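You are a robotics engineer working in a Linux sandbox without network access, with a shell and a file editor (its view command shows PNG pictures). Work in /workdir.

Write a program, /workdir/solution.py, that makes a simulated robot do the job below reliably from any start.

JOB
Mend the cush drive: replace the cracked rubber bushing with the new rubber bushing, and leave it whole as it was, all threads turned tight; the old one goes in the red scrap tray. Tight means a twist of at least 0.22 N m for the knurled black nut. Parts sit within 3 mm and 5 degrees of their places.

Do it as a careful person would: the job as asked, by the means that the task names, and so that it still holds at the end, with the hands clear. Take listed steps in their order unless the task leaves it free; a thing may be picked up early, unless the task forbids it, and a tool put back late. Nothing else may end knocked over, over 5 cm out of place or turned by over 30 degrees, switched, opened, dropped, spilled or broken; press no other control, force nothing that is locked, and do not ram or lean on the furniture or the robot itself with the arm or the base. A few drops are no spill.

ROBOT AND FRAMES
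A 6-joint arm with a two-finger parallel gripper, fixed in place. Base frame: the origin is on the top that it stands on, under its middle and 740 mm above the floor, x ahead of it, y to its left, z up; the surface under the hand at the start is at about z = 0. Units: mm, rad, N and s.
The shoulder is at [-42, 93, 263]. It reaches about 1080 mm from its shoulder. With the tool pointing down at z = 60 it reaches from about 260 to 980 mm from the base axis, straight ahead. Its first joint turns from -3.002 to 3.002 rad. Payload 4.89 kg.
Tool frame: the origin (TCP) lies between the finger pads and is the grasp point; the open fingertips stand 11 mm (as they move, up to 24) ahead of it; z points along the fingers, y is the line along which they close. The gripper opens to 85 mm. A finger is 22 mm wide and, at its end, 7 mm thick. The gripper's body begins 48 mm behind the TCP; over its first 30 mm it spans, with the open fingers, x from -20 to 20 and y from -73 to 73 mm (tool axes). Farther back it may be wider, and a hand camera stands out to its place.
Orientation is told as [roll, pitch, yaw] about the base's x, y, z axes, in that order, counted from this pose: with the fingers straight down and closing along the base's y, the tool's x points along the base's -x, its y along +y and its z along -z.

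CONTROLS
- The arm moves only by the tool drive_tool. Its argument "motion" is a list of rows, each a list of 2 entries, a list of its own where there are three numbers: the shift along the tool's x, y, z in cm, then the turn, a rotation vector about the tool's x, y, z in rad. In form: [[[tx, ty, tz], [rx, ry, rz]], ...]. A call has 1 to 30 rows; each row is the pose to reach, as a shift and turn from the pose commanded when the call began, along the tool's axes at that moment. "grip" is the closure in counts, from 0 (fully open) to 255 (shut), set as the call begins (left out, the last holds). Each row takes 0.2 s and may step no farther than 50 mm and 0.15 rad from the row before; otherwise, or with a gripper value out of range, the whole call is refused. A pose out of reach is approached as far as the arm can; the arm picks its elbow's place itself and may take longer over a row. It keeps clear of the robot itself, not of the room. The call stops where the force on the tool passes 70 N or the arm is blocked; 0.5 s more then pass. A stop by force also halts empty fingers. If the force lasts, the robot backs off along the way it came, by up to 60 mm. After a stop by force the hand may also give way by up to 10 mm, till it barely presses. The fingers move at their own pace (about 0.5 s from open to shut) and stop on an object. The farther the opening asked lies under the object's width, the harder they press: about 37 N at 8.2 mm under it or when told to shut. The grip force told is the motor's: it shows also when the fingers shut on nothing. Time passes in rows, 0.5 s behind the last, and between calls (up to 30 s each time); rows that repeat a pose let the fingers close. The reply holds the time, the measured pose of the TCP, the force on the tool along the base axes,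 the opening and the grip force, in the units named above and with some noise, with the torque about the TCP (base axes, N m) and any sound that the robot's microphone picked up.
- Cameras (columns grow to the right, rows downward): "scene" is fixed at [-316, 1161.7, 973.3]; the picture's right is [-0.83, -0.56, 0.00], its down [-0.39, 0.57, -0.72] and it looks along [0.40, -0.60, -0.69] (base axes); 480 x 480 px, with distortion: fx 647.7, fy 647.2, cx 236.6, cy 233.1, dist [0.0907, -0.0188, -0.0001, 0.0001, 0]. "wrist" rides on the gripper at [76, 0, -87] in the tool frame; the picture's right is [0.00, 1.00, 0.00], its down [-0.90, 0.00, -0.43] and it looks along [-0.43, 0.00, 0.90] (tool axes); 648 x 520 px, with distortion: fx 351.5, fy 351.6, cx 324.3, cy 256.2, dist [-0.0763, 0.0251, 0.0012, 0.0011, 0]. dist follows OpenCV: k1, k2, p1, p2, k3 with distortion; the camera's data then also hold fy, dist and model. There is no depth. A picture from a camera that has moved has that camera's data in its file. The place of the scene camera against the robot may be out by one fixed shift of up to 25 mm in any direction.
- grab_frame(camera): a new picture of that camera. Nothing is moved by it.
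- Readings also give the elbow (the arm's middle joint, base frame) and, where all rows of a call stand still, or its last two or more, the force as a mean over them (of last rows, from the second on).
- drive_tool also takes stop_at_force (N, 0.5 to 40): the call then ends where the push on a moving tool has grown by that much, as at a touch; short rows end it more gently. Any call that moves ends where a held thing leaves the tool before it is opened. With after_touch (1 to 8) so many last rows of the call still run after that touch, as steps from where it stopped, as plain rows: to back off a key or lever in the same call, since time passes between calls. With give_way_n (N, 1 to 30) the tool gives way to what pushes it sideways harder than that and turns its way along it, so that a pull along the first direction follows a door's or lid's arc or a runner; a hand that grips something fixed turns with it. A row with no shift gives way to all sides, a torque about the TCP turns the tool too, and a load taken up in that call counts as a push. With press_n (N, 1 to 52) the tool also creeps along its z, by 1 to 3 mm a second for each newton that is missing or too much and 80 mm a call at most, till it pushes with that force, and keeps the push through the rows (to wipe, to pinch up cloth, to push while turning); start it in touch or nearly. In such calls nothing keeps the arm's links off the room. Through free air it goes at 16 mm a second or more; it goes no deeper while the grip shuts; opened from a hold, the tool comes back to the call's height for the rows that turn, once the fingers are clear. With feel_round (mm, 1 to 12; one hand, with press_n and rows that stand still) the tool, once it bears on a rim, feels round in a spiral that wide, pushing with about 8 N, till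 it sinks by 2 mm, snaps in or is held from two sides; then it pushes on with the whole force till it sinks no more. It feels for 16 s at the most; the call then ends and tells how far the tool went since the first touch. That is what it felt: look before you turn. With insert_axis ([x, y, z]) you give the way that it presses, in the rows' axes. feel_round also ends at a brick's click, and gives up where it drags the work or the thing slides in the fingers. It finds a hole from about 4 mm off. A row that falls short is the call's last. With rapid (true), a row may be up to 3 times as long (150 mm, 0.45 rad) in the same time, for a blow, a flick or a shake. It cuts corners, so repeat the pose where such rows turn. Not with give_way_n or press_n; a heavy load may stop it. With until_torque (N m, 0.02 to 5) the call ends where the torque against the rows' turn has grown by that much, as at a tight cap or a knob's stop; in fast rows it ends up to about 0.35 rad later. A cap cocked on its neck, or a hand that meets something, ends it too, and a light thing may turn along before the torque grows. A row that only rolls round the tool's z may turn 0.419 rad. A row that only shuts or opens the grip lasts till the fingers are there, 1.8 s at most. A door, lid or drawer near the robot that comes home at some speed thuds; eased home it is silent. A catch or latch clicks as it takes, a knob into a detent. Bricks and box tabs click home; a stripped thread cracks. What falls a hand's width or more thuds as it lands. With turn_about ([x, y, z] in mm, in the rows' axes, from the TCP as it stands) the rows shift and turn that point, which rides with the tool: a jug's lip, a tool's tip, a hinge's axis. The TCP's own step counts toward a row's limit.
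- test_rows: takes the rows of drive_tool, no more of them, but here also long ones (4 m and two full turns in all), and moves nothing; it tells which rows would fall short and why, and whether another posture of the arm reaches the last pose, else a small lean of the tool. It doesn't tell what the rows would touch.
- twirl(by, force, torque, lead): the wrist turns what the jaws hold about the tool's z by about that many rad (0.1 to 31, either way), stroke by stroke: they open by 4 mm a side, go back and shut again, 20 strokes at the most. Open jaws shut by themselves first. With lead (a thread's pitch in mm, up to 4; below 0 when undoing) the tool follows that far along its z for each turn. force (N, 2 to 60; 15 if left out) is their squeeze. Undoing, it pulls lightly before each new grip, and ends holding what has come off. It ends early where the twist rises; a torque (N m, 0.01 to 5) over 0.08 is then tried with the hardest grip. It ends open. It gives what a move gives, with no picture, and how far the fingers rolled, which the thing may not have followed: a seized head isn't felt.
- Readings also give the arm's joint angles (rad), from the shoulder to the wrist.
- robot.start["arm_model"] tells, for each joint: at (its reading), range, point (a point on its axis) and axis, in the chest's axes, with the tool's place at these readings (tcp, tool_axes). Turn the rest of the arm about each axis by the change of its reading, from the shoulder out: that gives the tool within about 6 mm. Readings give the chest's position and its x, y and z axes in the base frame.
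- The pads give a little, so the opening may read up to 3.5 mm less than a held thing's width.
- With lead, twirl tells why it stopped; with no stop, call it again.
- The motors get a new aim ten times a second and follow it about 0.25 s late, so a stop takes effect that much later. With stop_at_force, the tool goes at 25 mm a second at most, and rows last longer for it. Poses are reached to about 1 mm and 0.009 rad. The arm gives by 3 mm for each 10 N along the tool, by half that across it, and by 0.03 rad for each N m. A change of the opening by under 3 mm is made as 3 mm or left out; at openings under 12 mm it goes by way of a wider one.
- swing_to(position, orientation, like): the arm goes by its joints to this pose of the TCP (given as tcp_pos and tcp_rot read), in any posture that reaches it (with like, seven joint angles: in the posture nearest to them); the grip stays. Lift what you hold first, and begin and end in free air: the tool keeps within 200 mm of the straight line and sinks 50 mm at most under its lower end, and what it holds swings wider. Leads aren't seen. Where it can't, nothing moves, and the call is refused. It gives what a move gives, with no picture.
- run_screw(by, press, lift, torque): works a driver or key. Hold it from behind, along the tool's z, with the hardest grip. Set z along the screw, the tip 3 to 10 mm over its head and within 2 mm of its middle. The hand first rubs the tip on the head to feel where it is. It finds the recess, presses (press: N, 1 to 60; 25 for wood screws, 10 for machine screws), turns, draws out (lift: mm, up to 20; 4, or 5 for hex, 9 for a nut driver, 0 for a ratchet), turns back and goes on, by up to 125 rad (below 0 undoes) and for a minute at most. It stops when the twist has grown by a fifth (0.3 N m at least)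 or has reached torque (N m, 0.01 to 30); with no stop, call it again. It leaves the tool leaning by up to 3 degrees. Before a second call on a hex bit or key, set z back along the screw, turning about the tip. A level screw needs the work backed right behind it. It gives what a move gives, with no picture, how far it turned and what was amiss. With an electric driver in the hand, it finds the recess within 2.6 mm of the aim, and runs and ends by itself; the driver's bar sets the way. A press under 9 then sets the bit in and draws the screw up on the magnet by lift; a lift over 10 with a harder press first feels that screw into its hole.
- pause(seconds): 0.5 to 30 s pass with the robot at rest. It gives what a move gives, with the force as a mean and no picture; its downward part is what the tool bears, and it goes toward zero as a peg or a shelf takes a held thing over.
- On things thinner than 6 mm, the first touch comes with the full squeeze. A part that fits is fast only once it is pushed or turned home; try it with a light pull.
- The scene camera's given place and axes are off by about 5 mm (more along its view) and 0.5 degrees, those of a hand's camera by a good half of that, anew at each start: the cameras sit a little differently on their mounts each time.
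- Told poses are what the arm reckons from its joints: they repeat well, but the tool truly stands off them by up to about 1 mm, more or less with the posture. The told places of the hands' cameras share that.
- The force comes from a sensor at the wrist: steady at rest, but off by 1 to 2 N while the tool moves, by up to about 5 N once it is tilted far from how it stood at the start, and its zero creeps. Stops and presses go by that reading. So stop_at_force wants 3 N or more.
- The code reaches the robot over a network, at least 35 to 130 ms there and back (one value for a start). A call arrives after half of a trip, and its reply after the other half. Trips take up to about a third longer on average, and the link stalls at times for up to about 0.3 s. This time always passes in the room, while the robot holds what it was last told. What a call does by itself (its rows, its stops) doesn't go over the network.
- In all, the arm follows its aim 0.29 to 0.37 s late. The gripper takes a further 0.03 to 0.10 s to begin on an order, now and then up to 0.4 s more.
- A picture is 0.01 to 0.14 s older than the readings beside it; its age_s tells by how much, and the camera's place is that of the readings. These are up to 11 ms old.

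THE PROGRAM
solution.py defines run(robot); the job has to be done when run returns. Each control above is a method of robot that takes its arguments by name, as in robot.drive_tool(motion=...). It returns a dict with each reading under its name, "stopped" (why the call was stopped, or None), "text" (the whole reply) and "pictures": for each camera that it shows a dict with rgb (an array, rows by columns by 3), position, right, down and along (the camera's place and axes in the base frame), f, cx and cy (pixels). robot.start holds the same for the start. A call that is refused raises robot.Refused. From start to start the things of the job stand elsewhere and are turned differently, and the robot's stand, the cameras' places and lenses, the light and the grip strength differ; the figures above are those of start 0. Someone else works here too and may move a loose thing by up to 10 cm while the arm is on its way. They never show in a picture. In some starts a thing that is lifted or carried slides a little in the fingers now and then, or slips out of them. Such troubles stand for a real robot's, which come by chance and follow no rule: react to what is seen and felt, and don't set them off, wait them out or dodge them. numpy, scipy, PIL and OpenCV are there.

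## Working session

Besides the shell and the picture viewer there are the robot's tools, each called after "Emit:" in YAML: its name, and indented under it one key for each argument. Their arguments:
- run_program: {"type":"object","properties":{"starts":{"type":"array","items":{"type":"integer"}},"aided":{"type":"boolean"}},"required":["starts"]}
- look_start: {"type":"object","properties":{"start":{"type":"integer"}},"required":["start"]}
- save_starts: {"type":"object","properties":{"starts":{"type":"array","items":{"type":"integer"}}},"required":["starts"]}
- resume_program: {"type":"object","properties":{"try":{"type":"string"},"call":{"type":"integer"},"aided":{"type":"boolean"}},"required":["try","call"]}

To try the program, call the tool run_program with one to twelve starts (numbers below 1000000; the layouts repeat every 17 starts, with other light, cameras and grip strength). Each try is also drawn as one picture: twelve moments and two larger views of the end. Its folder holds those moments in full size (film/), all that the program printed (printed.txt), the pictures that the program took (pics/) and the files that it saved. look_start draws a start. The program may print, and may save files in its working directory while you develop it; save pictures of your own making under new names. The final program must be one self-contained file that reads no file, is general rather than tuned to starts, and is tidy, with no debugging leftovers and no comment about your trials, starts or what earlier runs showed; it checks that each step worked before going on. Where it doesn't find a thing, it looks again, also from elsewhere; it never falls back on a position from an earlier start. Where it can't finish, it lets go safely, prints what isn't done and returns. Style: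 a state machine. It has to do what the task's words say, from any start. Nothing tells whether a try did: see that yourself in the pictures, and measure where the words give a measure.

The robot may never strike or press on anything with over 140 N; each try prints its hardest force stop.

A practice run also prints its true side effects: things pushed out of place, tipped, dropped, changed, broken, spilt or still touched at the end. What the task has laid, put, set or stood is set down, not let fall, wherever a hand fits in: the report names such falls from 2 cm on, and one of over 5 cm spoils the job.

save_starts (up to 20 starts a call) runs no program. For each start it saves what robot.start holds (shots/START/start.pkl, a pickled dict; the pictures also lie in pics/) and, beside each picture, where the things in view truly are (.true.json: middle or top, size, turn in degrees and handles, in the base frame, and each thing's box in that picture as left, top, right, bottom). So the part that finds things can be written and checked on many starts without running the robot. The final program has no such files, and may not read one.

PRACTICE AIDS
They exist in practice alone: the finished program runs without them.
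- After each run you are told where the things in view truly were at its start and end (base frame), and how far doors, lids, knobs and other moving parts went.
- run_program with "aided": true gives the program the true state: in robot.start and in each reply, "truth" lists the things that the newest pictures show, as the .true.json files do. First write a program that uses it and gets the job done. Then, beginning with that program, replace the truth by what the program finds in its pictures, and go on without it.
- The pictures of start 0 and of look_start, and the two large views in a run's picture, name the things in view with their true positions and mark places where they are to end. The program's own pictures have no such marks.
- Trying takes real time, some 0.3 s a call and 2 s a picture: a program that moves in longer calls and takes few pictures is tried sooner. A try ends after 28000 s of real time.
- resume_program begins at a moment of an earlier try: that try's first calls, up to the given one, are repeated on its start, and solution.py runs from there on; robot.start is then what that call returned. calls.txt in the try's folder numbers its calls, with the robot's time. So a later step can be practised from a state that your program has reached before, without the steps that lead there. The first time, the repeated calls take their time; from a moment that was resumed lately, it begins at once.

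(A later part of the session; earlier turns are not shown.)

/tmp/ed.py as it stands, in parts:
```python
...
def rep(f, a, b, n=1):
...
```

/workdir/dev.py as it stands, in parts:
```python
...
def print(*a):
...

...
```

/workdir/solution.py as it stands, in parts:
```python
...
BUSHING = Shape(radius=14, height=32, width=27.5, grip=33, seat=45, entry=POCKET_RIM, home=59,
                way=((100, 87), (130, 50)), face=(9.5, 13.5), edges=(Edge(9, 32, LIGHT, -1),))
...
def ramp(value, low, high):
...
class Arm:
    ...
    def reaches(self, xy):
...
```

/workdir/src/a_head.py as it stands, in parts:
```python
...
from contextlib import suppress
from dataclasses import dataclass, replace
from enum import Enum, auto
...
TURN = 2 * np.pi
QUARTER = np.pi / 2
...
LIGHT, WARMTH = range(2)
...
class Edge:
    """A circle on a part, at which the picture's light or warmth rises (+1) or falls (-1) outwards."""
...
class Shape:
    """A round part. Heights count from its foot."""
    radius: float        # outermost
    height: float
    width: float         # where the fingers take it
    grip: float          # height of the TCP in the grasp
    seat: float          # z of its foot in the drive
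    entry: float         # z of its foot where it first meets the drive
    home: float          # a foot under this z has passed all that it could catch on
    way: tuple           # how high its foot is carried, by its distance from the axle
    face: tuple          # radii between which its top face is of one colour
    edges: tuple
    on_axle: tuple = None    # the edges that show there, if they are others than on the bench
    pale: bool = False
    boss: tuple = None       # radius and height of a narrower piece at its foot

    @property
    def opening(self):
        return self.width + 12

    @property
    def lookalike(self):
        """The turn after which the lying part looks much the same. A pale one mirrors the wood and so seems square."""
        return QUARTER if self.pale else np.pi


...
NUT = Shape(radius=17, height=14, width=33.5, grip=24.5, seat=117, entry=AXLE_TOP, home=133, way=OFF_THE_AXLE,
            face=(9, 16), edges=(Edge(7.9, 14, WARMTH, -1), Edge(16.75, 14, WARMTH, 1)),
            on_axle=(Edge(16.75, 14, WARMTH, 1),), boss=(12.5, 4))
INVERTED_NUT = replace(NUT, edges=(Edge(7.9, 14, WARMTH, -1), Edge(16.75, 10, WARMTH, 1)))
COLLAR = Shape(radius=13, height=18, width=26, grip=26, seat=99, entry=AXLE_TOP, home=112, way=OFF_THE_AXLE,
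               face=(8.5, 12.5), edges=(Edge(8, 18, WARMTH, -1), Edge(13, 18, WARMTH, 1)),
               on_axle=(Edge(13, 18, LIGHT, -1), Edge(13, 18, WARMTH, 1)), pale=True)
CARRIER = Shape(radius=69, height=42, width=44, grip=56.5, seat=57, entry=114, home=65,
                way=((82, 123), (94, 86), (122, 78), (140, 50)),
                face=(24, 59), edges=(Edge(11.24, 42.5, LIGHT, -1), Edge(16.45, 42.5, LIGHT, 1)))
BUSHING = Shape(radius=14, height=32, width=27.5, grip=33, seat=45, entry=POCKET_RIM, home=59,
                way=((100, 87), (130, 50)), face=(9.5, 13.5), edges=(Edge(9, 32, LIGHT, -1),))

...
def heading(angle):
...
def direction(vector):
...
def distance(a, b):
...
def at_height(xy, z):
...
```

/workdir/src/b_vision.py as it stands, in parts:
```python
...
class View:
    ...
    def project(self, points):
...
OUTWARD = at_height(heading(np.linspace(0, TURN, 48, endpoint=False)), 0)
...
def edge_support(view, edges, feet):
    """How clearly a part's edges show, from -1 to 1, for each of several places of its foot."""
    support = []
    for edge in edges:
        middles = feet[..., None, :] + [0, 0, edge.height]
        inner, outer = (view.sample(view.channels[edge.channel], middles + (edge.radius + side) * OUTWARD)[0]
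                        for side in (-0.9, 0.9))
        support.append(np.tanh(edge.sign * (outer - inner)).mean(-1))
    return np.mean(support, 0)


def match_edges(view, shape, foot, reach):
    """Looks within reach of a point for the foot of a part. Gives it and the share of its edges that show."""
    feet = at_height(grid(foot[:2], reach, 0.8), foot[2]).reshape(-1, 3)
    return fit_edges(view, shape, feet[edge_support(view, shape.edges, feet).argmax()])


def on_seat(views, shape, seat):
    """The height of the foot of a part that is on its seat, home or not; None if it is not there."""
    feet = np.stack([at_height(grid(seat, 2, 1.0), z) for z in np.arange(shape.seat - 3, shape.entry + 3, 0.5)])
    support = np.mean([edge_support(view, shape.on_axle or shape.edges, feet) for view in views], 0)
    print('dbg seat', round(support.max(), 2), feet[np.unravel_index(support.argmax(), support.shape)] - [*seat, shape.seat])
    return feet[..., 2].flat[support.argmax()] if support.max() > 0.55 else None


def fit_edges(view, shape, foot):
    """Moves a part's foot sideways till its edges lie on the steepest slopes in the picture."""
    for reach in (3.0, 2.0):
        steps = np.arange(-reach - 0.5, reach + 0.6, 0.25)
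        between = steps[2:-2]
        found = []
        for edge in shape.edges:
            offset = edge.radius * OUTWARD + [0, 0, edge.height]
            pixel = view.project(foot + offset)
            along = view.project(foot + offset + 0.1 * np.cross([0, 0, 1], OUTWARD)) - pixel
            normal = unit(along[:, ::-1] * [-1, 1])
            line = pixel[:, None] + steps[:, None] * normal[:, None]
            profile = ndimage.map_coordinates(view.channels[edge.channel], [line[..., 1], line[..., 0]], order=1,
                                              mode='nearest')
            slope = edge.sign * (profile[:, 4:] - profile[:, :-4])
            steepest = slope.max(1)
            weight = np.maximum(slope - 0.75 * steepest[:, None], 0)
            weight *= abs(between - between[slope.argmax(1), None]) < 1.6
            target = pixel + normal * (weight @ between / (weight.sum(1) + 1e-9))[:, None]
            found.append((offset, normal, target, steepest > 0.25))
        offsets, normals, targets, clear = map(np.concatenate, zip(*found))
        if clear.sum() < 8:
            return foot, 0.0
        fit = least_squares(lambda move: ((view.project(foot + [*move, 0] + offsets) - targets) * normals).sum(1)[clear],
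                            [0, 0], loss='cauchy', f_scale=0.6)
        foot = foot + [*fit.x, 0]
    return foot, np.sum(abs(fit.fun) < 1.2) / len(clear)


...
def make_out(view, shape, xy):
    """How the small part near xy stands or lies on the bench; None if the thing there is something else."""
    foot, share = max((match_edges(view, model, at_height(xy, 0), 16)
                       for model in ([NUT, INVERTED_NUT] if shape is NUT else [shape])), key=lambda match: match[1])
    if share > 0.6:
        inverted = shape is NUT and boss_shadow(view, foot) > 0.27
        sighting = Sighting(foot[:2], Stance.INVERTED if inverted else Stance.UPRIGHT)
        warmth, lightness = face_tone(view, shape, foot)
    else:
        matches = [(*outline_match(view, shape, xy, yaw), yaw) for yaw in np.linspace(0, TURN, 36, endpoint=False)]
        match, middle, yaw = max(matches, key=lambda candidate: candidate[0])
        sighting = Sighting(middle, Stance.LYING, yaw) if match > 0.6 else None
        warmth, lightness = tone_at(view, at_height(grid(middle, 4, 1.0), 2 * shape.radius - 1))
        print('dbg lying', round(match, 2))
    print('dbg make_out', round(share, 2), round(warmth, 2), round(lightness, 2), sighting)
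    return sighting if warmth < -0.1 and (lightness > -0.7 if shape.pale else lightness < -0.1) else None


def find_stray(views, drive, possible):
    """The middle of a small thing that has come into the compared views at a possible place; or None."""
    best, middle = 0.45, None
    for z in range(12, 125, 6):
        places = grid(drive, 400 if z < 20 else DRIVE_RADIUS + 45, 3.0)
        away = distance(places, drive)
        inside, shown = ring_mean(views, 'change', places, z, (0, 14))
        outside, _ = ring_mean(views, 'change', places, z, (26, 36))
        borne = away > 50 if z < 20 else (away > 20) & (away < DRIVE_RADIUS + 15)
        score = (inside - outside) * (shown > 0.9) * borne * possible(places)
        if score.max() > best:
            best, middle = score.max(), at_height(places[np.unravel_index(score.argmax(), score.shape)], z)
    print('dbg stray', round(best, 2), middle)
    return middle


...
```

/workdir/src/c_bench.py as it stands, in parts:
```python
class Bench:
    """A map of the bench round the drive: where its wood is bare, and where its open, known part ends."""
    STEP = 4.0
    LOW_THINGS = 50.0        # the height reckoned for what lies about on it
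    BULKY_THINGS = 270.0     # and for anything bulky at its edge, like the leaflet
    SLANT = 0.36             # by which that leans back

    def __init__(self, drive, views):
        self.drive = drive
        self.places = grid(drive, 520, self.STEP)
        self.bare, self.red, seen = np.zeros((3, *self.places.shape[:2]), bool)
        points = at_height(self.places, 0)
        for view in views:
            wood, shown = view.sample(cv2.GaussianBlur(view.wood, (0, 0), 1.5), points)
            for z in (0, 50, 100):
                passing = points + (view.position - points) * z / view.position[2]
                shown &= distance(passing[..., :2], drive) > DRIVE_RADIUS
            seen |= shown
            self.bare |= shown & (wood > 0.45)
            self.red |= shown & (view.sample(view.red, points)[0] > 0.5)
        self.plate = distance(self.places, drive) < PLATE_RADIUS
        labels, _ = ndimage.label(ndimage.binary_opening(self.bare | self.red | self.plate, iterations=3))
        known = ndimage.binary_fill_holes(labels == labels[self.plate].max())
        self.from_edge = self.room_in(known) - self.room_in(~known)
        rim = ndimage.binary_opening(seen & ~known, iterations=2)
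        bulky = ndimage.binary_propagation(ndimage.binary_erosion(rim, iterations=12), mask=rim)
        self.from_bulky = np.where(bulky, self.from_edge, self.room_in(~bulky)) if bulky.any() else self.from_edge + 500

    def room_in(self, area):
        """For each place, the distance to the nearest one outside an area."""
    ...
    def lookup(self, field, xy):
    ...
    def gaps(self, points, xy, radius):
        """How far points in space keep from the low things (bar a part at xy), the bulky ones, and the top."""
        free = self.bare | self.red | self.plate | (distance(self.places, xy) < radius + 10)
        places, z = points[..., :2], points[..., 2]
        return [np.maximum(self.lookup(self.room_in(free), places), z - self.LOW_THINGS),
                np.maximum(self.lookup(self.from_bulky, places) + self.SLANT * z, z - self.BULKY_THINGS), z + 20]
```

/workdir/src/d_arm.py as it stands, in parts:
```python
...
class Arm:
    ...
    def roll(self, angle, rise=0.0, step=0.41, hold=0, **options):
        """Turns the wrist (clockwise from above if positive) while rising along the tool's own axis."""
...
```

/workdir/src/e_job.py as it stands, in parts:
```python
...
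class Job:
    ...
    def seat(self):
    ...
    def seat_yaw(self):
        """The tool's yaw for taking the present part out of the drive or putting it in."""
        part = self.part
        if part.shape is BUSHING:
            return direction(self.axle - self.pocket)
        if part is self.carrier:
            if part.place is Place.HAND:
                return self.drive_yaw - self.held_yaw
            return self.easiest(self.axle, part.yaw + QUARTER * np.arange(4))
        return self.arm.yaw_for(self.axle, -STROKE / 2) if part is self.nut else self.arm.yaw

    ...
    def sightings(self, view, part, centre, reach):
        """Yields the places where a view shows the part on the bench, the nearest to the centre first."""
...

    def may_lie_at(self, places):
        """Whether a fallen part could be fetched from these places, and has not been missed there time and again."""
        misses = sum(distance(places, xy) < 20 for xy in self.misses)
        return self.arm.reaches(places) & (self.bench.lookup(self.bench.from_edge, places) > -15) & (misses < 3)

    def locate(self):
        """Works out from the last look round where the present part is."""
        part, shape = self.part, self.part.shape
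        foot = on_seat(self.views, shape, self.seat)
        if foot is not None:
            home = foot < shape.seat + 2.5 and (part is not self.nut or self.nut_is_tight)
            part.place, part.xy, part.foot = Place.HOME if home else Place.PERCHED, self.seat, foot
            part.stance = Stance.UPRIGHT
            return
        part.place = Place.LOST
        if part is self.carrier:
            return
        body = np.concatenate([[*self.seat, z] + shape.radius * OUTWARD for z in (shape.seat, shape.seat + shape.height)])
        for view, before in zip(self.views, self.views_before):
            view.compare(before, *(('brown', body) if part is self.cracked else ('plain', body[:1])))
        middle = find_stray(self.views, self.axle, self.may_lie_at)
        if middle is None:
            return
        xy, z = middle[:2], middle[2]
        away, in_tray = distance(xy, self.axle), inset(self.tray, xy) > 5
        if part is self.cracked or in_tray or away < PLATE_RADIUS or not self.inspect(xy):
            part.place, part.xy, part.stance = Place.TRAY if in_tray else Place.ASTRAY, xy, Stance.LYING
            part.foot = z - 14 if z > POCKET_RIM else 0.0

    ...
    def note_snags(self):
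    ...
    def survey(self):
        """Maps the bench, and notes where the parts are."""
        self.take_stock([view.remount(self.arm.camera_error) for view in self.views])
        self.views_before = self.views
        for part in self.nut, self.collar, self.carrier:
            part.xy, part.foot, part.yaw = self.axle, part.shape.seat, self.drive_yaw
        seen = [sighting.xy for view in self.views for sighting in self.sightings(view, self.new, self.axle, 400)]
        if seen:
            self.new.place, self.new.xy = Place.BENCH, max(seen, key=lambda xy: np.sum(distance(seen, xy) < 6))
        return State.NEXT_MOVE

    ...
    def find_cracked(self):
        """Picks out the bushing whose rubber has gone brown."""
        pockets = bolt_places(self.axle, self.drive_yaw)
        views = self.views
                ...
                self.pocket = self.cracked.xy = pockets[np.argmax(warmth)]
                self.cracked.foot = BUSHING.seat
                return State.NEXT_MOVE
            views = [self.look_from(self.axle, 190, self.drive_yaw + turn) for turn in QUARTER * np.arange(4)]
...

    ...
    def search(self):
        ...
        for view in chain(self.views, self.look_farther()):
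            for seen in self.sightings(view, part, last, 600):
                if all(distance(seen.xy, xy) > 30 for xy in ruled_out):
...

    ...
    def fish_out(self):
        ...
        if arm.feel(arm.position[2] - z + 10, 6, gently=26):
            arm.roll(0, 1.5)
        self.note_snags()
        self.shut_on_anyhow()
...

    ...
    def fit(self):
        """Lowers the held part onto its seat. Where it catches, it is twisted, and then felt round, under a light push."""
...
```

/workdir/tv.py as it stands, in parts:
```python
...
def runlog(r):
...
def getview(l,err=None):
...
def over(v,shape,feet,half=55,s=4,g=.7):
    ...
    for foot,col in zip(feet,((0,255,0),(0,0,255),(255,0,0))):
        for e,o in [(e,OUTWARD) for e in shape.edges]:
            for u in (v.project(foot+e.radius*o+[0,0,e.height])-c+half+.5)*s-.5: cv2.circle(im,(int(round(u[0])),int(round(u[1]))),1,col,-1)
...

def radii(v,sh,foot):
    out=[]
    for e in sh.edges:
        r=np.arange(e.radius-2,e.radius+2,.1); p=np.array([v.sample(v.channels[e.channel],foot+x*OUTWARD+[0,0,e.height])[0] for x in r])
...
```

View /workdir/view/a.png

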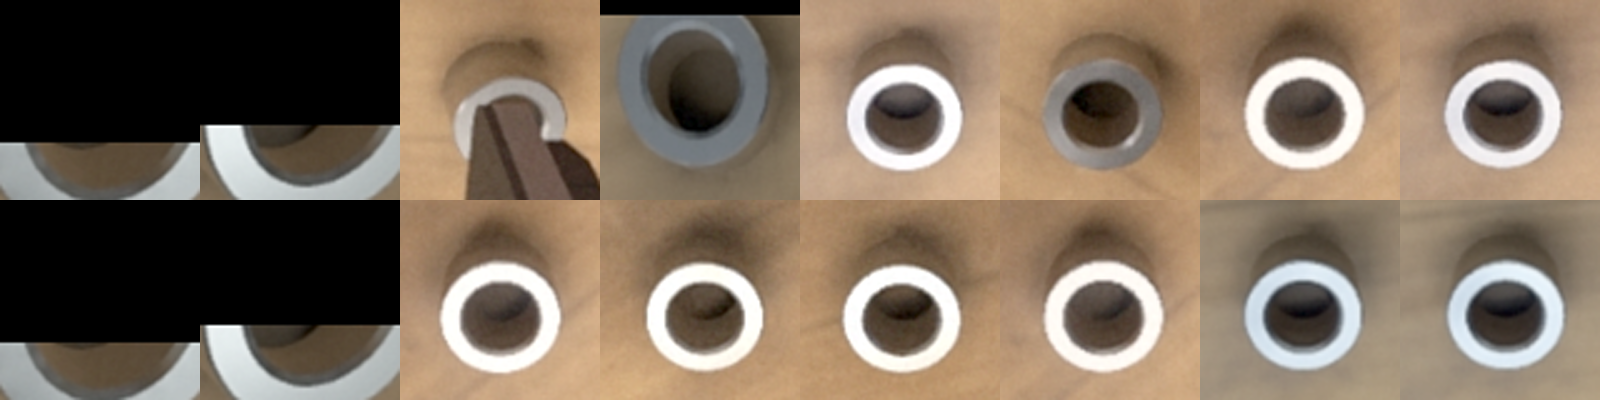

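```bash
cd /tmp && cat > e1.py <<'E'
from ed import rep
rep('a_head.py','''    edges: tuple
    on_axle: tuple = None    # the edges that show there, if they are others than on the bench
''','''    looks: tuple         # sets of edges, one of which shows
    on_axle: tuple = None    # the edges that show there, if they are others than on the bench
''')
rep('a_head.py','''            face=(9, 16), edges=(Edge(7.9, 14, WARMTH, -1), Edge(16.75, 14, WARMTH, 1)),
            on_axle=(Edge(16.75, 14, WARMTH, 1),), boss=(12.5, 4))
INVERTED_NUT = replace(NUT, edges=(Edge(7.9, 14, WARMTH, -1), Edge(16.75, 10, WARMTH, 1)))
''','''            face=(9, 16), boss=(12.5, 4), on_axle=(Edge(16.75, 14, WARMTH, 1),),
            looks=((Edge(7.9, 14, WARMTH, -1), Edge(16.75, 14, WARMTH, 1)),        # upright
                   (Edge(7.9, 14, WARMTH, -1), Edge(16.75, 10, WARMTH, 1))))       # inverted
''')
rep('a_head.py','''               face=(8.5, 12.5), edges=(Edge(8, 18, WARMTH, -1), Edge(13, 18, WARMTH, 1)),
               on_axle=(Edge(13, 18, LIGHT, -1), Edge(13, 18, WARMTH, 1)), pale=True)
''','''               face=(8.5, 12.5), pale=True, on_axle=(Edge(13, 18, LIGHT, -1), Edge(13, 18, WARMTH, 1)),
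               looks=((Edge(8, 18, WARMTH, -1), Edge(13, 18, WARMTH, 1)),          # dull
                      (Edge(8, 18, LIGHT, 1), Edge(13, 18, LIGHT, -1))))           # in a glare
''')
rep('a_head.py','edges=(Edge(11.24, 42.5, LIGHT, -1), Edge(16.45, 42.5, LIGHT, 1)))','looks=((Edge(11.24, 42.5, LIGHT, -1), Edge(16.45, 42.5, LIGHT, 1)),))')
rep('a_head.py','edges=(Edge(9, 32, LIGHT, -1),))','looks=((Edge(9, 32, LIGHT, -1),),))')
rep('a_head.py','from dataclasses import dataclass, replace','from dataclasses import dataclass')
rep('b_vision.py','''    return fit_edges(view, shape, feet[edge_support(view, shape.edges, feet).argmax()])
''','''    fits = [fit_edges(view, edges, feet[edge_support(view, edges, feet).argmax()]) for edges in shape.looks]
    return max(fits, key=lambda fit: fit[1])
''')
rep('b_vision.py','shape.on_axle or shape.edges','shape.on_axle or shape.looks[0]')
rep('b_vision.py','def fit_edges(view, shape, foot):','def fit_edges(view, edges, foot):')
rep('b_vision.py','        for edge in shape.edges:\n','        for edge in edges:\n')
rep('b_vision.py','''    foot, share = max((match_edges(view, model, at_height(xy, 0), 16)
                       for model in ([NUT, INVERTED_NUT] if shape is NUT else [shape])), key=lambda match: match[1])
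''','''    foot, share = match_edges(view, shape, at_height(xy, 0), 16)
''')
rep('e_job.py','            arm.roll(0, 1.5)\n        self.note_snags()','            arm.roll(0, 3.5)\n        self.note_snags()')
E
python3 e1.py; cd /workdir; sed -i 's/for e in shape.edges\]/for e in shape.looks[0]]/; s/for e in sh.edges/for e in sh.looks[0]/' tv.py
cat > /tmp/s1.py <<'E'
import glob,re,collections,numpy as np
D=collections.defaultdict(list); H=collections.defaultdict(list)
for f in sorted(glob.glob('/workdir/runs/0[234]*/trace.txt')):
    if int(f.split('/')[-2][:3])<28: continue
    part=None; last=None
    for l in open(f):
        m=re.match(r'== (\w+) (.*) \(after',l)
        if m: part=m.group(2)
        m=re.match(r'dbg seat ([-\d.]+)',l)
        if m: D[part].append(float(m.group(1)))
        m=re.match(r'dbg hover ([-\d.]+)',l)
        if m: H[part].append(float(m.group(1)))
for k,v in D.items():
    v=np.array(v); print(k,len(v),'absent max',np.sort(v[v<=.55])[-6:],'present min',np.sort(v[v>.55])[:8], 'median',np.median(v[v>.55]) if (v>.55).any() else None)
for k,v in H.items(): print('hover',k,len(v),np.sort(v)[:14])
E
python3 /tmp/s1.py
```

```text
sprocket carrier 58 absent max [0.15 0.15 0.15 0.15 0.15 0.16] present min [0.78 0.78 0.79 0.8  0.8  0.8  0.81 0.81] median 0.81
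nut 270 absent max [0.32 0.33 0.33 0.33 0.33 0.33] present min [0.9  0.9  0.9  0.9  0.9  0.9  0.9  0.91] median 0.91
collar 565 absent max [0.33 0.33 0.33 0.33 0.33 0.34] present min [0.75 0.78 0.79 0.79 0.81 0.81 0.81 0.82] median 0.825
cracked bushing 21 absent max [0.18 0.19 0.19 0.19 0.2  0.23] present min [] median None
new bushing 42 absent max [0.19 0.2  0.2  0.21 0.22 0.22] present min [0.9  0.92 0.93 0.94 0.94 0.96 0.96 0.96] median 0.96
hover new bushing 29 [0.   0.   0.17 0.85 0.92 0.98 1.   1.   1.   1.   1.   1.   1.   1.  ]
hover sprocket carrier 15 [1. 1. 1. 1. 1. 1. 1. 1. 1. 1. 1. 1. 1. 1.]
hover collar 186 [0.   0.   0.   0.   0.   0.52 0.52 0.6  0.64 0.64 0.66 0.66 0.66 0.67]
hover nut 74 [0.   0.53 0.55 0.55 0.56 0.57 0.58 0.59 0.61 0.62 0.62 0.64 0.65 0.66]
```

```bash
cd /workdir && cat > /tmp/b1.py <<'E'
import sys; sys.path.insert(0,'/workdir')
from tv import *
L=runlog('040_start46')
l=[l for l in L.values() if l['state']=='TRUE_CAMERA'][0]
for t in l['truth']:
    print({k:v for k,v in t.items() if k!='box'})
print(l['axle'],l['yaw'])
E
python3 /tmp/b1.py; ls /tmp/*.py | tr '\n' ' '; grep -l "from_bulky" /tmp/*.py
```

```text
{'name': 'new rubber bushing', 'centre': [645.0, -273.0, 16.0], 'size': [28.0, 28.0, 32.0], 'yaw': 76.0, 'tilt': 0, 'foot_top_z': [0.0, 32.0]}
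{'name': 'black rubber bushing', 'centre': [492.0, -399.0, 61.0], 'size': [28.0, 28.0, 32.0], 'yaw': 135.0, 'tilt': 0, 'foot_top_z': [45.0, 77.0]}
{'name': 'black rubber bushing', 'centre': [534.0, -357.0, 61.0], 'size': [28.0, 28.0, 32.0], 'yaw': 135.0, 'tilt': 0, 'foot_top_z': [45.0, 77.0]}
{'name': 'gold sprocket carrier', 'centre': [492.0, -357.0, 78.0], 'size': [138.0, 138.0, 42.0], 'yaw': 135.0, 'tilt': 0, 'foot_top_z': [57.0, 99.0]}
{'name': 'axle collar', 'centre': [492.0, -357.0, 108.0], 'size': [26.0, 26.0, 18.0], 'yaw': 135.0, 'tilt': 0, 'foot_top_z': [99.0, 117.0]}
{'name': 'knurled black nut', 'centre': [492.0, -357.0, 124.0], 'size': [34.0, 34.0, 14.0], 'yaw': 135.0, 'tilt': 0, 'foot_top_z': [117.0, 131.0]}
{'name': 'red scrap tray inside', 'top': [354.0, -198.0, 4.0], 'size': [124.0, 94.0], 'yaw': 135.0}
{'name': 'red scrap tray', 'centre': [354.0, -198.0, 15.0], 'size': [140.0, 110.0, 30.0], 'yaw': 135.0, 'tilt': 0, 'foot_top_z': [0.0, 30.0]}
{'name': 'leaflet', 'centre': [312.0, -566.0, 133.0], 'size': [420.0, 193.0, 265.0], 'yaw': 118.0, 'tilt': 0, 'foot_top_z': [0.0, 265.0]}
{'name': 'blue brake shoes box', 'centre': [796.0, -364.0, 16.0], 'size': [110.0, 55.0, 32.0], 'yaw': 137.0, 'tilt': 0, 'foot_top_z': [0.0, 32.0]}
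{'name': 'small yellow marked gear', 'centre': [484.0, -25.0, 9.0], 'size': [37.0, 38.0, 18.0], 'yaw': 130.0, 'tilt': 0, 'foot_top_z': [0.0, 18.0]}
[493.1107179771584, -355.0875547060671] 0.7815995850596262
/tmp/a.py /tmp/a1.py /tmp/a10.py /tmp/a2.py /tmp/a3.py /tmp/a4.py /tmp/a5.py /tmp/a6.py /tmp/a7.py /tmp/a8.py /tmp/a9.py /tmp/b.py /tmp/b1.py /tmp/c1.py /tmp/c2.py /tmp/c3.py /tmp/cal.py /tmp/col.py /tmp/e1.py /tmp/e2.py /tmp/e3.py /tmp/e4.py /tmp/e5.py /tmp/e50.py /tmp/e51.py /tmp/e52.py /tmp/e53.py /tmp/e54.py /tmp/ed.py /tmp/geo.py /tmp/mem.py /tmp/p1.py /tmp/p2.py /tmp/p3.py /tmp/p4.py /tmp/s1.py /tmp/spots.py /tmp/t1.py /tmp/t2.py /tmp/t3.py /tmp/t4.py /tmp/t5.py /tmp/t6.py /tmp/t7.py /tmp/t8.py /tmp/v1.py /tmp/v2.py /tmp/v3.py /tmp/v4.py /tmp/v5.py /tmp/v6.py /tmp/e51.py
```

```bash
cd /workdir && cat > /tmp/b2.py <<'E'
import sys; sys.path.insert(0,'/workdir')
from tv import *
def build(drive,views):
    b=Bench(drive,views)
    return b
rng=np.random.default_rng(0)
rows=[]
for r in ['040_start33','040_start37','040_start39','040_start44','040_start46','040_start47','038_start31','038_start35','038_start40','038_start45','037_start30']:
    L=runlog(r); ls=[l for l in L.values() if l['state']=='TRUE_CAMERA'][:6]
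    l2=[l for l in L.values() if l['state']=='REVIEW'][0]
    views=[getview(l,l2['err']) for l in ls]; drive=np.array(l2['axle'])
    b=Bench(drive,views)
    t=[l['T']['leaflet'] for l in ls if 'leaflet' in l['T']][0]
    c=np.array(t['centre'][:2]); u=heading(np.radians(t['yaw'])); n=heading(np.radians(t['yaw'])+QUARTER)
    if (c-drive)@n<0: n=-n
    S=np.array([[*(c+a*u+(-96.5+.36*z)*n),z] for a in np.linspace(-210,210,60) for z in np.linspace(0,265,40)])
    from scipy.spatial import cKDTree
    T=cKDTree(S)
    bulky=(b.from_bulky<=0)
    angles=np.linspace(-np.pi,np.pi,120,endpoint=False); steps=np.arange(0,520,4.)
    blocked=b.lookup(bulky.astype(float),drive+steps[:,None,None]*heading(angles))>0.5
    res={}
    for z in (30,100,200,260):
        P=at_height(drive+rng.uniform(-380,380,(6000,2)),z)
        d=T.query(P)[0]; behind=((P[:,:2]-c)@n>-96.5+.36*z)&(abs((P[:,:2]-c)@u)<210); d[behind]=0
        old=np.maximum(b.lookup(b.from_bulky,P[:,:2])+.36*z,z-270)
        G=[d,old]
        for k in (1,5,7):
            ol=ndimage.minimum_filter1d(np.where(blocked.any(0),blocked.argmax(0)*4.,1000),k,mode='wrap')
            rel=P[:,:2]-drive
            bef=np.interp(direction(rel.T),angles,ol,period=TURN)-distance(rel,0)
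            G.append(np.max([np.maximum(b.lookup(b.from_bulky,P[:,:2]),0),bef+.36*z,np.full(len(P),z-270)],0))
        near=(P[:,:2]-drive)@n>50
        rows.append((z,np.array(G).T[near]))
for z in (30,100,200,260):
    G=np.vstack([g for zz,g in rows if zz==z]); rad=16 if z<50 else 30 if z<150 else 66
    hit=(G[:,0]<rad)&(G[:,0]>0); ok=(G[:,0]>rad+25)&(G[:,0]<rad+70)
    print(z,'missed touches',[round(np.mean(G[hit,k]>rad),2) for k in range(1,5)],'bad misses',[round(np.mean(G[hit,k]>rad+12),2) for k in range(1,5)],'false alarms',[round(np.mean(G[ok,k]<rad),2) for k in range(1,5)])
E
python3 /tmp/b2.py
```

```text
30 missed touches [np.float64(0.44), np.float64(0.53), np.float64(0.15), np.float64(0.14)] bad misses [np.float64(0.08), np.float64(0.2), np.float64(0.07), np.float64(0.07)] false alarms [np.float64(0.05), np.float64(0.06), np.float64(0.07), np.float64(0.07)]
100 missed touches [np.float64(0.28), np.float64(0.31), np.float64(0.1), np.float64(0.09)] bad misses [np.float64(0.14), np.float64(0.17), np.float64(0.05), np.float64(0.04)] false alarms [np.float64(0.04), np.float64(0.08), np.float64(0.1), np.float64(0.11)]
200 missed touches [np.float64(0.32), np.float64(0.26), np.float64(0.1), np.float64(0.07)] bad misses [np.float64(0.22), np.float64(0.17), np.float64(0.07), np.float64(0.05)] false alarms [np.float64(0.04), np.float64(0.07), np.float64(0.1), np.float64(0.13)]
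260 missed touches [np.float64(0.39), np.float64(0.19), np.float64(0.08), np.float64(0.07)] bad misses [np.float64(0.29), np.float64(0.13), np.float64(0.05), np.float64(0.04)] false alarms [np.float64(0.02), np.float64(0.06), np.float64(0.11), np.float64(0.18)]
```

```bash
cd /tmp && cat > e2.py <<'E'
from ed import rep
rep('c_bench.py','''        self.from_bulky = np.where(bulky, self.from_edge, self.room_in(~bulky)) if bulky.any() else self.from_edge + 500
''','''        self.from_bulky = self.room_in(~bulky) if bulky.any() else np.full(bulky.shape, 500.0)
        rays = drive + np.arange(0, 520, self.STEP)[:, None, None] * heading(self.SIDES)
        blocked = self.lookup(self.from_bulky, rays) < self.STEP / 2
        free_run = np.where(blocked.any(0), blocked.argmax(0) * self.STEP, 1000)
        self.free_run = ndimage.minimum_filter1d(free_run, 5, mode='wrap')    # from the drive to anything bulky
''')
rep('c_bench.py','''    SLANT = 0.36             # by which that leans back
''','''    SLANT = 0.36             # by which that leans back
    SIDES = np.linspace(0, TURN, 120, endpoint=False)
''')
rep('c_bench.py','''        places, z = points[..., :2], points[..., 2]
        return [np.maximum(self.lookup(self.room_in(free), places), z - self.LOW_THINGS),
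                np.maximum(self.lookup(self.from_bulky, places) + self.SLANT * z, z - self.BULKY_THINGS), z + 20]
''','''        places, z = points[..., :2], points[..., 2]
        sides = direction(np.moveaxis(places - self.drive, -1, 0))
        in_front = np.interp(sides, self.SIDES, self.free_run, period=TURN) - distance(places, self.drive)
        return [np.maximum(self.lookup(self.room_in(free), places), z - self.LOW_THINGS),
                np.max([self.lookup(self.from_bulky, places), in_front + self.SLANT * z, z - self.BULKY_THINGS], 0),
                z + 20]
''')
rep('b_vision.py','''def find_stray(views, drive, possible):
    """The middle of a small thing that has come into the compared views at a possible place; or None."""
    best, middle = 0.45, None
''','''def find_stray(views, drive, likelihood):
    """The middle of a small thing that has come into the compared views at a likely place; or None."""
    best, middle = 0.45, None
''')
rep('b_vision.py','borne * possible(places)','borne * likelihood(places)')
rep('e_job.py','''    def may_lie_at(self, places):
        """Whether a fallen part could be fetched from these places, and has not been missed there time and again."""
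        misses = sum(distance(places, xy) < 20 for xy in self.misses)
        return self.arm.reaches(places) & (self.bench.lookup(self.bench.from_edge, places) > -15) & (misses < 3)
''','''    def likelihood(self, places):
        """How much a sign of the present part counts at places: more at its last one, and less after each miss."""
        fetchable = self.arm.reaches(places) & (self.bench.lookup(self.bench.from_edge, places) > -15)
        misses = sum(distance(places, xy) < 20 for xy in self.misses)
        return fetchable * (1 + 0.25 * ramp(distance(places, self.part.xy), 50, 30)) * (1 - misses ** 2 / 12)
''')
rep('e_job.py','self.may_lie_at)','self.likelihood)')
E
python3 e2.py; cd /workdir; grep -n "\.xy" src/e_job.py | grep -n "None"; python3 mk.py final && awk 'length>120{print FILENAME": "FNR": "length}' solution.py
```

```text
18:525:        last, ruled_out = self.axle if part.xy is None else part.xy, []
1577 lines
solution.py: 442: 121
solution.py: 592: 122
solution.py: 739: 121
solution.py: 779: 122
solution.py: 952: 121
solution.py: 1116: 122
solution.py: 1387: 122
solution.py: 1462: 121
solution.py: 1489: 123
```

```bash
cd /workdir && awk 'length>120{print FNR": "$0}' solution.py
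```

```text
442:         fit = least_squares(lambda move: ((view.project(foot + [*move, 0] + offsets) - targets) * normals).sum(1)[clear],
592:         """Places to set a part down, the best first: near the drive, and clear of all else and the taken (xy, radius)."""
739:         """Goes from point to point, evenly turning the tool's yaw, leaning it (camera up if positive) and banking it."""
779:         """Takes the empty hand to a pose: up to where it clears the drive, unless it is nearly there, across and down."""
952:         taken = [(part.xy, part.shape.radius + 5) for part in self.others_on_the_bench] + [(xy, 10) for xy in self.snags]
1116:         body = np.concatenate([[*self.seat, z] + shape.radius * OUTWARD for z in (shape.seat, shape.seat + shape.height)])
1387:         """Takes a part however it lies, leaning the hand if need be. One that is still needed goes to the bench first."""
1462:         """Sets the held part down with the hand leaning the other way, which gives it a quarter turn towards upright."""
1489:         """Lowers the held part onto its seat. Where it catches, it is twisted, and then felt round, under a light push."""
```

```bash
cd /tmp && cat > e3.py <<'E'
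from ed import rep
rep('b_vision.py','''        fit = least_squares(lambda move: ((view.project(foot + [*move, 0] + offsets) - targets) * normals).sum(1)[clear],
                            [0, 0], loss='cauchy', f_scale=0.6)
''','''        points, normals, targets = foot + offsets[clear], normals[clear], targets[clear]
        fit = least_squares(lambda move: ((view.project(points + [*move, 0]) - targets) * normals).sum(1),
                            [0, 0], loss='cauchy', f_scale=0.6)
''')
rep('c_bench.py','"""Places to set a part down, the best first: near the drive, and clear of all else and the taken (xy, radius)."""','"""Places for a part, the best first: near the drive, and clear of all else and of the taken (xy, radius)."""')
rep('d_arm.py','"""Goes from point to point, evenly turning the tool\'s yaw, leaning it (camera up if positive) and banking it."""','"""Goes from point to point, evenly turning the tool, leaning it (camera up if positive) and banking it."""')
rep('d_arm.py','"""Takes the empty hand to a pose: up to where it clears the drive, unless it is nearly there, across and down."""','"""Takes the empty hand to a pose; over the top of the drive, unless it is nearly there."""')
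rep('e_job.py','''        taken = [(part.xy, part.shape.radius + 5) for part in self.others_on_the_bench] + [(xy, 10) for xy in self.snags]
''','''        taken = [(part.xy, part.shape.radius + 5) for part in self.others_on_the_bench]
        taken += [(xy, 10) for xy in self.snags]
''')
rep('e_job.py','''        body = np.concatenate([[*self.seat, z] + shape.radius * OUTWARD for z in (shape.seat, shape.seat + shape.height)])
''','''        body = np.concatenate([[*self.seat, shape.seat + z] + shape.radius * OUTWARD for z in (0, shape.height)])
''')
rep('e_job.py','"""Takes a part however it lies, leaning the hand if need be. One that is still needed goes to the bench first."""','"""Takes a part however it lies, leaning the hand if need be."""')
rep('e_job.py','"""Sets the held part down with the hand leaning the other way, which gives it a quarter turn towards upright."""','"""Sets the held part down with the hand leaning the other way, which turns it towards upright."""')
rep('e_job.py','"""Lowers the held part onto its seat. Where it catches, it is twisted, and then felt round, under a light push."""','"""Lowers the held part onto its seat. If it catches, it is twisted and then felt round under a light push."""')
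rep('e_job.py','''        for part in self.nut, self.collar, self.carrier:
            part.xy,''','''        for part in self.parts:
            part.xy,''')
rep('e_job.py','''                self.cracked.foot = BUSHING.seat
''','')
rep('e_job.py','''        part = self.part
        last, ruled_out = self.axle if part.xy is None else part.xy, []
''','''        part, ruled_out = self.part, []
''')
rep('e_job.py','self.sightings(view, part, last, 600)','self.sightings(view, part, part.xy, 600)')
E
python3 e3.py; cd /workdir; python3 mk.py final && awk 'length>120{print FILENAME": "FNR": "length}' solution.py; python3 -m pyflakes solution.py 2>&1 | head
```

```text
1577 lines
python3.13: No module named pyflakes
```

Emit:
run_program:
  starts: [57,58,59,60,61,62]

```text
start 57: the program ran to its end; ended at 561 s after 357 calls; force stops 0; side effects: none; picture: runs/041_start57/film.png
truly, at the start (base frame, mm): new rubber bushing middle [311.0, -394.0, 16.0], turned -98.0 degrees; black rubber bushing middle [498.0, -392.0, 61.0], turned 135.0 degrees; gold sprocket carrier middle [456.0, -392.0, 78.0], turned 135.0 degrees; axle collar middle [456.0, -392.0, 108.0], turned 135.0 degrees; knurled black nut middle [456.0, -392.0, 124.0], turned 135.0 degrees; cracked rubber bushing middle [456.0, -350.0, 61.0], turned 135.0 degrees; red scrap tray inside top [318.0, -233.0, 4.0], turned 135.0 degrees; small yellow marked gear middle [449.0, -60.0, 9.0], turned 130.0 degrees; red scrap tray middle [318.0, -233.0, 15.0], turned 135.0 degrees
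truly, at the end (base frame, mm): black rubber bushing middle [498.0, -392.0, 61.0], turned 135.0 degrees; gold sprocket carrier middle [456.0, -393.0, 78.0], turned 135.0 degrees; axle collar middle [456.0, -392.0, 108.0], turned 135.0 degrees; knurled black nut middle [456.0, -392.0, 124.0], turned -26.0 degrees; cracked rubber bushing middle [316.0, -233.0, 20.0], turned 135.0 degrees; red scrap tray inside top [318.0, -233.0, 4.0], turned 135.0 degrees; red scrap tray middle [318.0, -233.0, 15.0], turned 135.0 degrees; leaflet middle [240.0, -617.0, 133.0], turned 133.0 degrees; blue brake shoes box middle [760.0, -399.0, 16.0], turned 137.0 degrees
PICK_UP (nut): it has been moved
The cush drive is mended.

start 58: the program ran to its end; ended at 542 s after 335 calls; force stops 0; side effects: none; picture: runs/041_start58/film.png
truly, at the start (base frame, mm): new rubber bushing middle [525.0, -417.0, 16.0], turned -74.0 degrees; black rubber bushing middle [463.0, -357.0, 61.0], turned 135.0 degrees; gold sprocket carrier middle [421.0, -357.0, 78.0], turned 135.0 degrees; axle collar middle [421.0, -357.0, 108.0], turned 135.0 degrees; knurled black nut middle [421.0, -357.0, 124.0], turned 135.0 degrees; red scrap tray inside top [283.0, -198.0, 4.0], turned 135.0 degrees; red scrap tray middle [283.0, -198.0, 15.0], turned 135.0 degrees; leaflet middle [247.0, -491.0, 133.0], turned 136.0 degrees; small yellow marked gear middle [414.0, -25.0, 9.0], turned 130.0 degrees
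truly, at the end (base frame, mm): black rubber bushing middle [463.0, -357.0, 61.0], turned 135.0 degrees; gold sprocket carrier middle [421.0, -357.0, 78.0], turned 134.0 degrees; axle collar middle [421.0, -357.0, 108.0], turned 153.0 degrees; knurled black nut middle [421.0, -357.0, 124.0], turned -125.0 degrees; cracked rubber bushing middle [283.0, -197.0, 20.0], turned 135.0 degrees; red scrap tray inside top [283.0, -198.0, 4.0], turned 135.0 degrees; leaflet middle [247.0, -491.0, 133.0], turned 136.0 degrees; red scrap tray middle [283.0, -198.0, 15.0], turned 135.0 degrees; blue brake shoes box middle [725.0, -364.0, 16.0], turned 137.0 degrees
The cush drive is mended.

start 59: the program ran to its end; ended at 544 s after 328 calls; force stops 0; side effects: none; picture: runs/041_start59/film.png
truly, at the start (base frame, mm): new rubber bushing middle [257.0, -360.0, 16.0], turned -82.0 degrees; black rubber bushing middle [463.0, -357.0, 61.0], turned 135.0 degrees; gold sprocket carrier middle [421.0, -357.0, 78.0], turned 135.0 degrees; axle collar middle [421.0, -357.0, 108.0], turned 135.0 degrees; knurled black nut middle [421.0, -357.0, 124.0], turned 135.0 degrees; cracked rubber bushing middle [421.0, -315.0, 61.0], turned 135.0 degrees; red scrap tray inside top [283.0, -198.0, 4.0], turned 135.0 degrees; small yellow marked gear middle [414.0, -25.0, 9.0], turned 130.0 degrees; blue brake shoes box middle [725.0, -364.0, 16.0], turned 137.0 degrees; red scrap tray middle [283.0, -198.0, 15.0], turned 135.0 degrees
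truly, at the end (base frame, mm): new rubber bushing middle [421.0, -315.0, 61.0], turned 165.0 degrees; black rubber bushing middle [463.0, -357.0, 61.0], turned 135.0 degrees; gold sprocket carrier middle [421.0, -357.0, 78.0], turned 135.0 degrees; axle collar middle [421.0, -357.0, 108.0], turned 150.0 degrees; knurled black nut middle [421.0, -357.0, 124.0], turned -55.0 degrees; cracked rubber bushing middle [283.0, -198.0, 20.0], turned 135.0 degrees; red scrap tray inside top [283.0, -198.0, 4.0], turned 135.0 degrees; red scrap tray middle [283.0, -198.0, 15.0], turned 135.0 degrees; leaflet middle [139.0, -546.0, 133.0], turned 148.0 degrees; blue brake shoes box middle [725.0, -364.0, 16.0], turned 137.0 degrees
The cush drive is mended.

start 60: the program ran to its end; ended at 552 s after 363 calls; force stops 0; side effects: none; picture: runs/041_start60/film.png
truly, at the start (base frame, mm): new rubber bushing middle [561.0, -194.0, 16.0], turned 79.0 degrees; gold sprocket carrier middle [534.0, -315.0, 78.0], turned -45.0 degrees; axle collar middle [534.0, -315.0, 108.0], turned -45.0 degrees; knurled black nut middle [534.0, -315.0, 124.0], turned -45.0 degrees; cracked rubber bushing middle [534.0, -357.0, 61.0], turned -45.0 degrees; red scrap tray inside top [672.0, -474.0, 4.0], turned -45.0 degrees; blue brake shoes box middle [230.0, -308.0, 16.0], turned -43.0 degrees
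truly, at the end (base frame, mm): 
PARK (collar): the part slipped out of the fingers
PARK (collar): the part slipped out of the fingers
FIT (sprocket carrier): the part slipped out of the fingers
SEARCH (sprocket carrier): it is nowhere to be seen within reach
SEARCH (sprocket carrier): it is nowhere to be seen within reach
Not done: the sprocket carrier was to be home in the drive, and is out of sight.
Not done: the collar was to be home in the drive, and is on the bench.
Not done: the nut was to be home in the drive, and is on the bench.

start 61: the program ran to its end; ended at 618 s after 377 calls; force stops 0; side effects: none; picture: runs/041_start61/film.png
truly, at the start (base frame, mm): new rubber bushing middle [893.0, -121.0, 16.0], turned -179.0 degrees; black rubber bushing middle [630.0, -25.0, 61.0], turned 180.0 degrees; gold sprocket carrier middle [600.0, -55.0, 78.0], turned 180.0 degrees; axle collar middle [600.0, -55.0, 108.0], turned 180.0 degrees; knurled black nut middle [600.0, -55.0, 124.0], turned 180.0 degrees; cracked rubber bushing middle [570.0, -25.0, 61.0], turned 180.0 degrees; red scrap tray inside top [390.0, -40.0, 4.0], turned 180.0 degrees; small yellow marked gear middle [360.0, 175.0, 9.0], turned 174.0 degrees
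truly, at the end (base frame, mm): black rubber bushing middle [630.0, -85.0, 61.0], turned 180.0 degrees; black rubber bushing middle [630.0, -25.0, 61.0], turned 180.0 degrees; gold sprocket carrier middle [600.0, -55.0, 78.0], turned -180.0 degrees; axle collar middle [600.0, -55.0, 108.0], turned -165.0 degrees; knurled black nut middle [600.0, -55.0, 124.0], turned -18.0 degrees; cracked rubber bushing middle [390.0, -42.0, 20.0], turned -180.0 degrees; red scrap tray inside top [390.0, -40.0, 4.0], turned 180.0 degrees; leaflet middle [660.0, -318.0, 133.0], turned 174.0 degrees; red scrap tray middle [390.0, -40.0, 15.0], turned 180.0 degrees; blue brake shoes box middle [820.0, 155.0, 16.0], turned -178.0 degrees
SCRAP (cracked bushing): the part slipped out of the fingers
PICK_UP (sprocket carrier): it has been moved
The cush drive is mended.

start 62: the program ran to its end; ended at 551 s after 332 calls; force stops 0; side effects: none; picture: runs/041_start62/film.png
truly, at the start (base frame, mm): new rubber bushing middle [745.0, 52.0, 16.0], turned -122.0 degrees; black rubber bushing middle [630.0, 125.0, 61.0], turned 180.0 degrees; gold sprocket carrier middle [600.0, 95.0, 78.0], turned 180.0 degrees; axle collar middle [600.0, 95.0, 108.0], turned 180.0 degrees; knurled black nut middle [600.0, 95.0, 124.0], turned 180.0 degrees; cracked rubber bushing middle [570.0, 125.0, 61.0], turned 180.0 degrees; red scrap tray inside top [390.0, 110.0, 4.0], turned 180.0 degrees; small yellow marked gear middle [360.0, 325.0, 9.0], turned 174.0 degrees
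truly, at the end (base frame, mm): black rubber bushing middle [630.0, 125.0, 61.0], turned 180.0 degrees; gold sprocket carrier middle [600.0, 95.0, 78.0], turned 180.0 degrees; axle collar middle [600.0, 95.0, 108.0], turned -166.0 degrees; knurled black nut middle [600.0, 95.0, 124.0], turned -25.0 degrees; cracked rubber bushing middle [389.0, 108.0, 20.0], turned 180.0 degrees; red scrap tray inside top [390.0, 110.0, 4.0], turned 180.0 degrees; leaflet middle [689.0, -173.0, 133.0], turned -165.0 degrees; red scrap tray middle [390.0, 110.0, 15.0], turned 180.0 degrees; blue brake shoes box middle [820.0, 305.0, 16.0], turned -178.0 degrees
The cush drive is mended.
```

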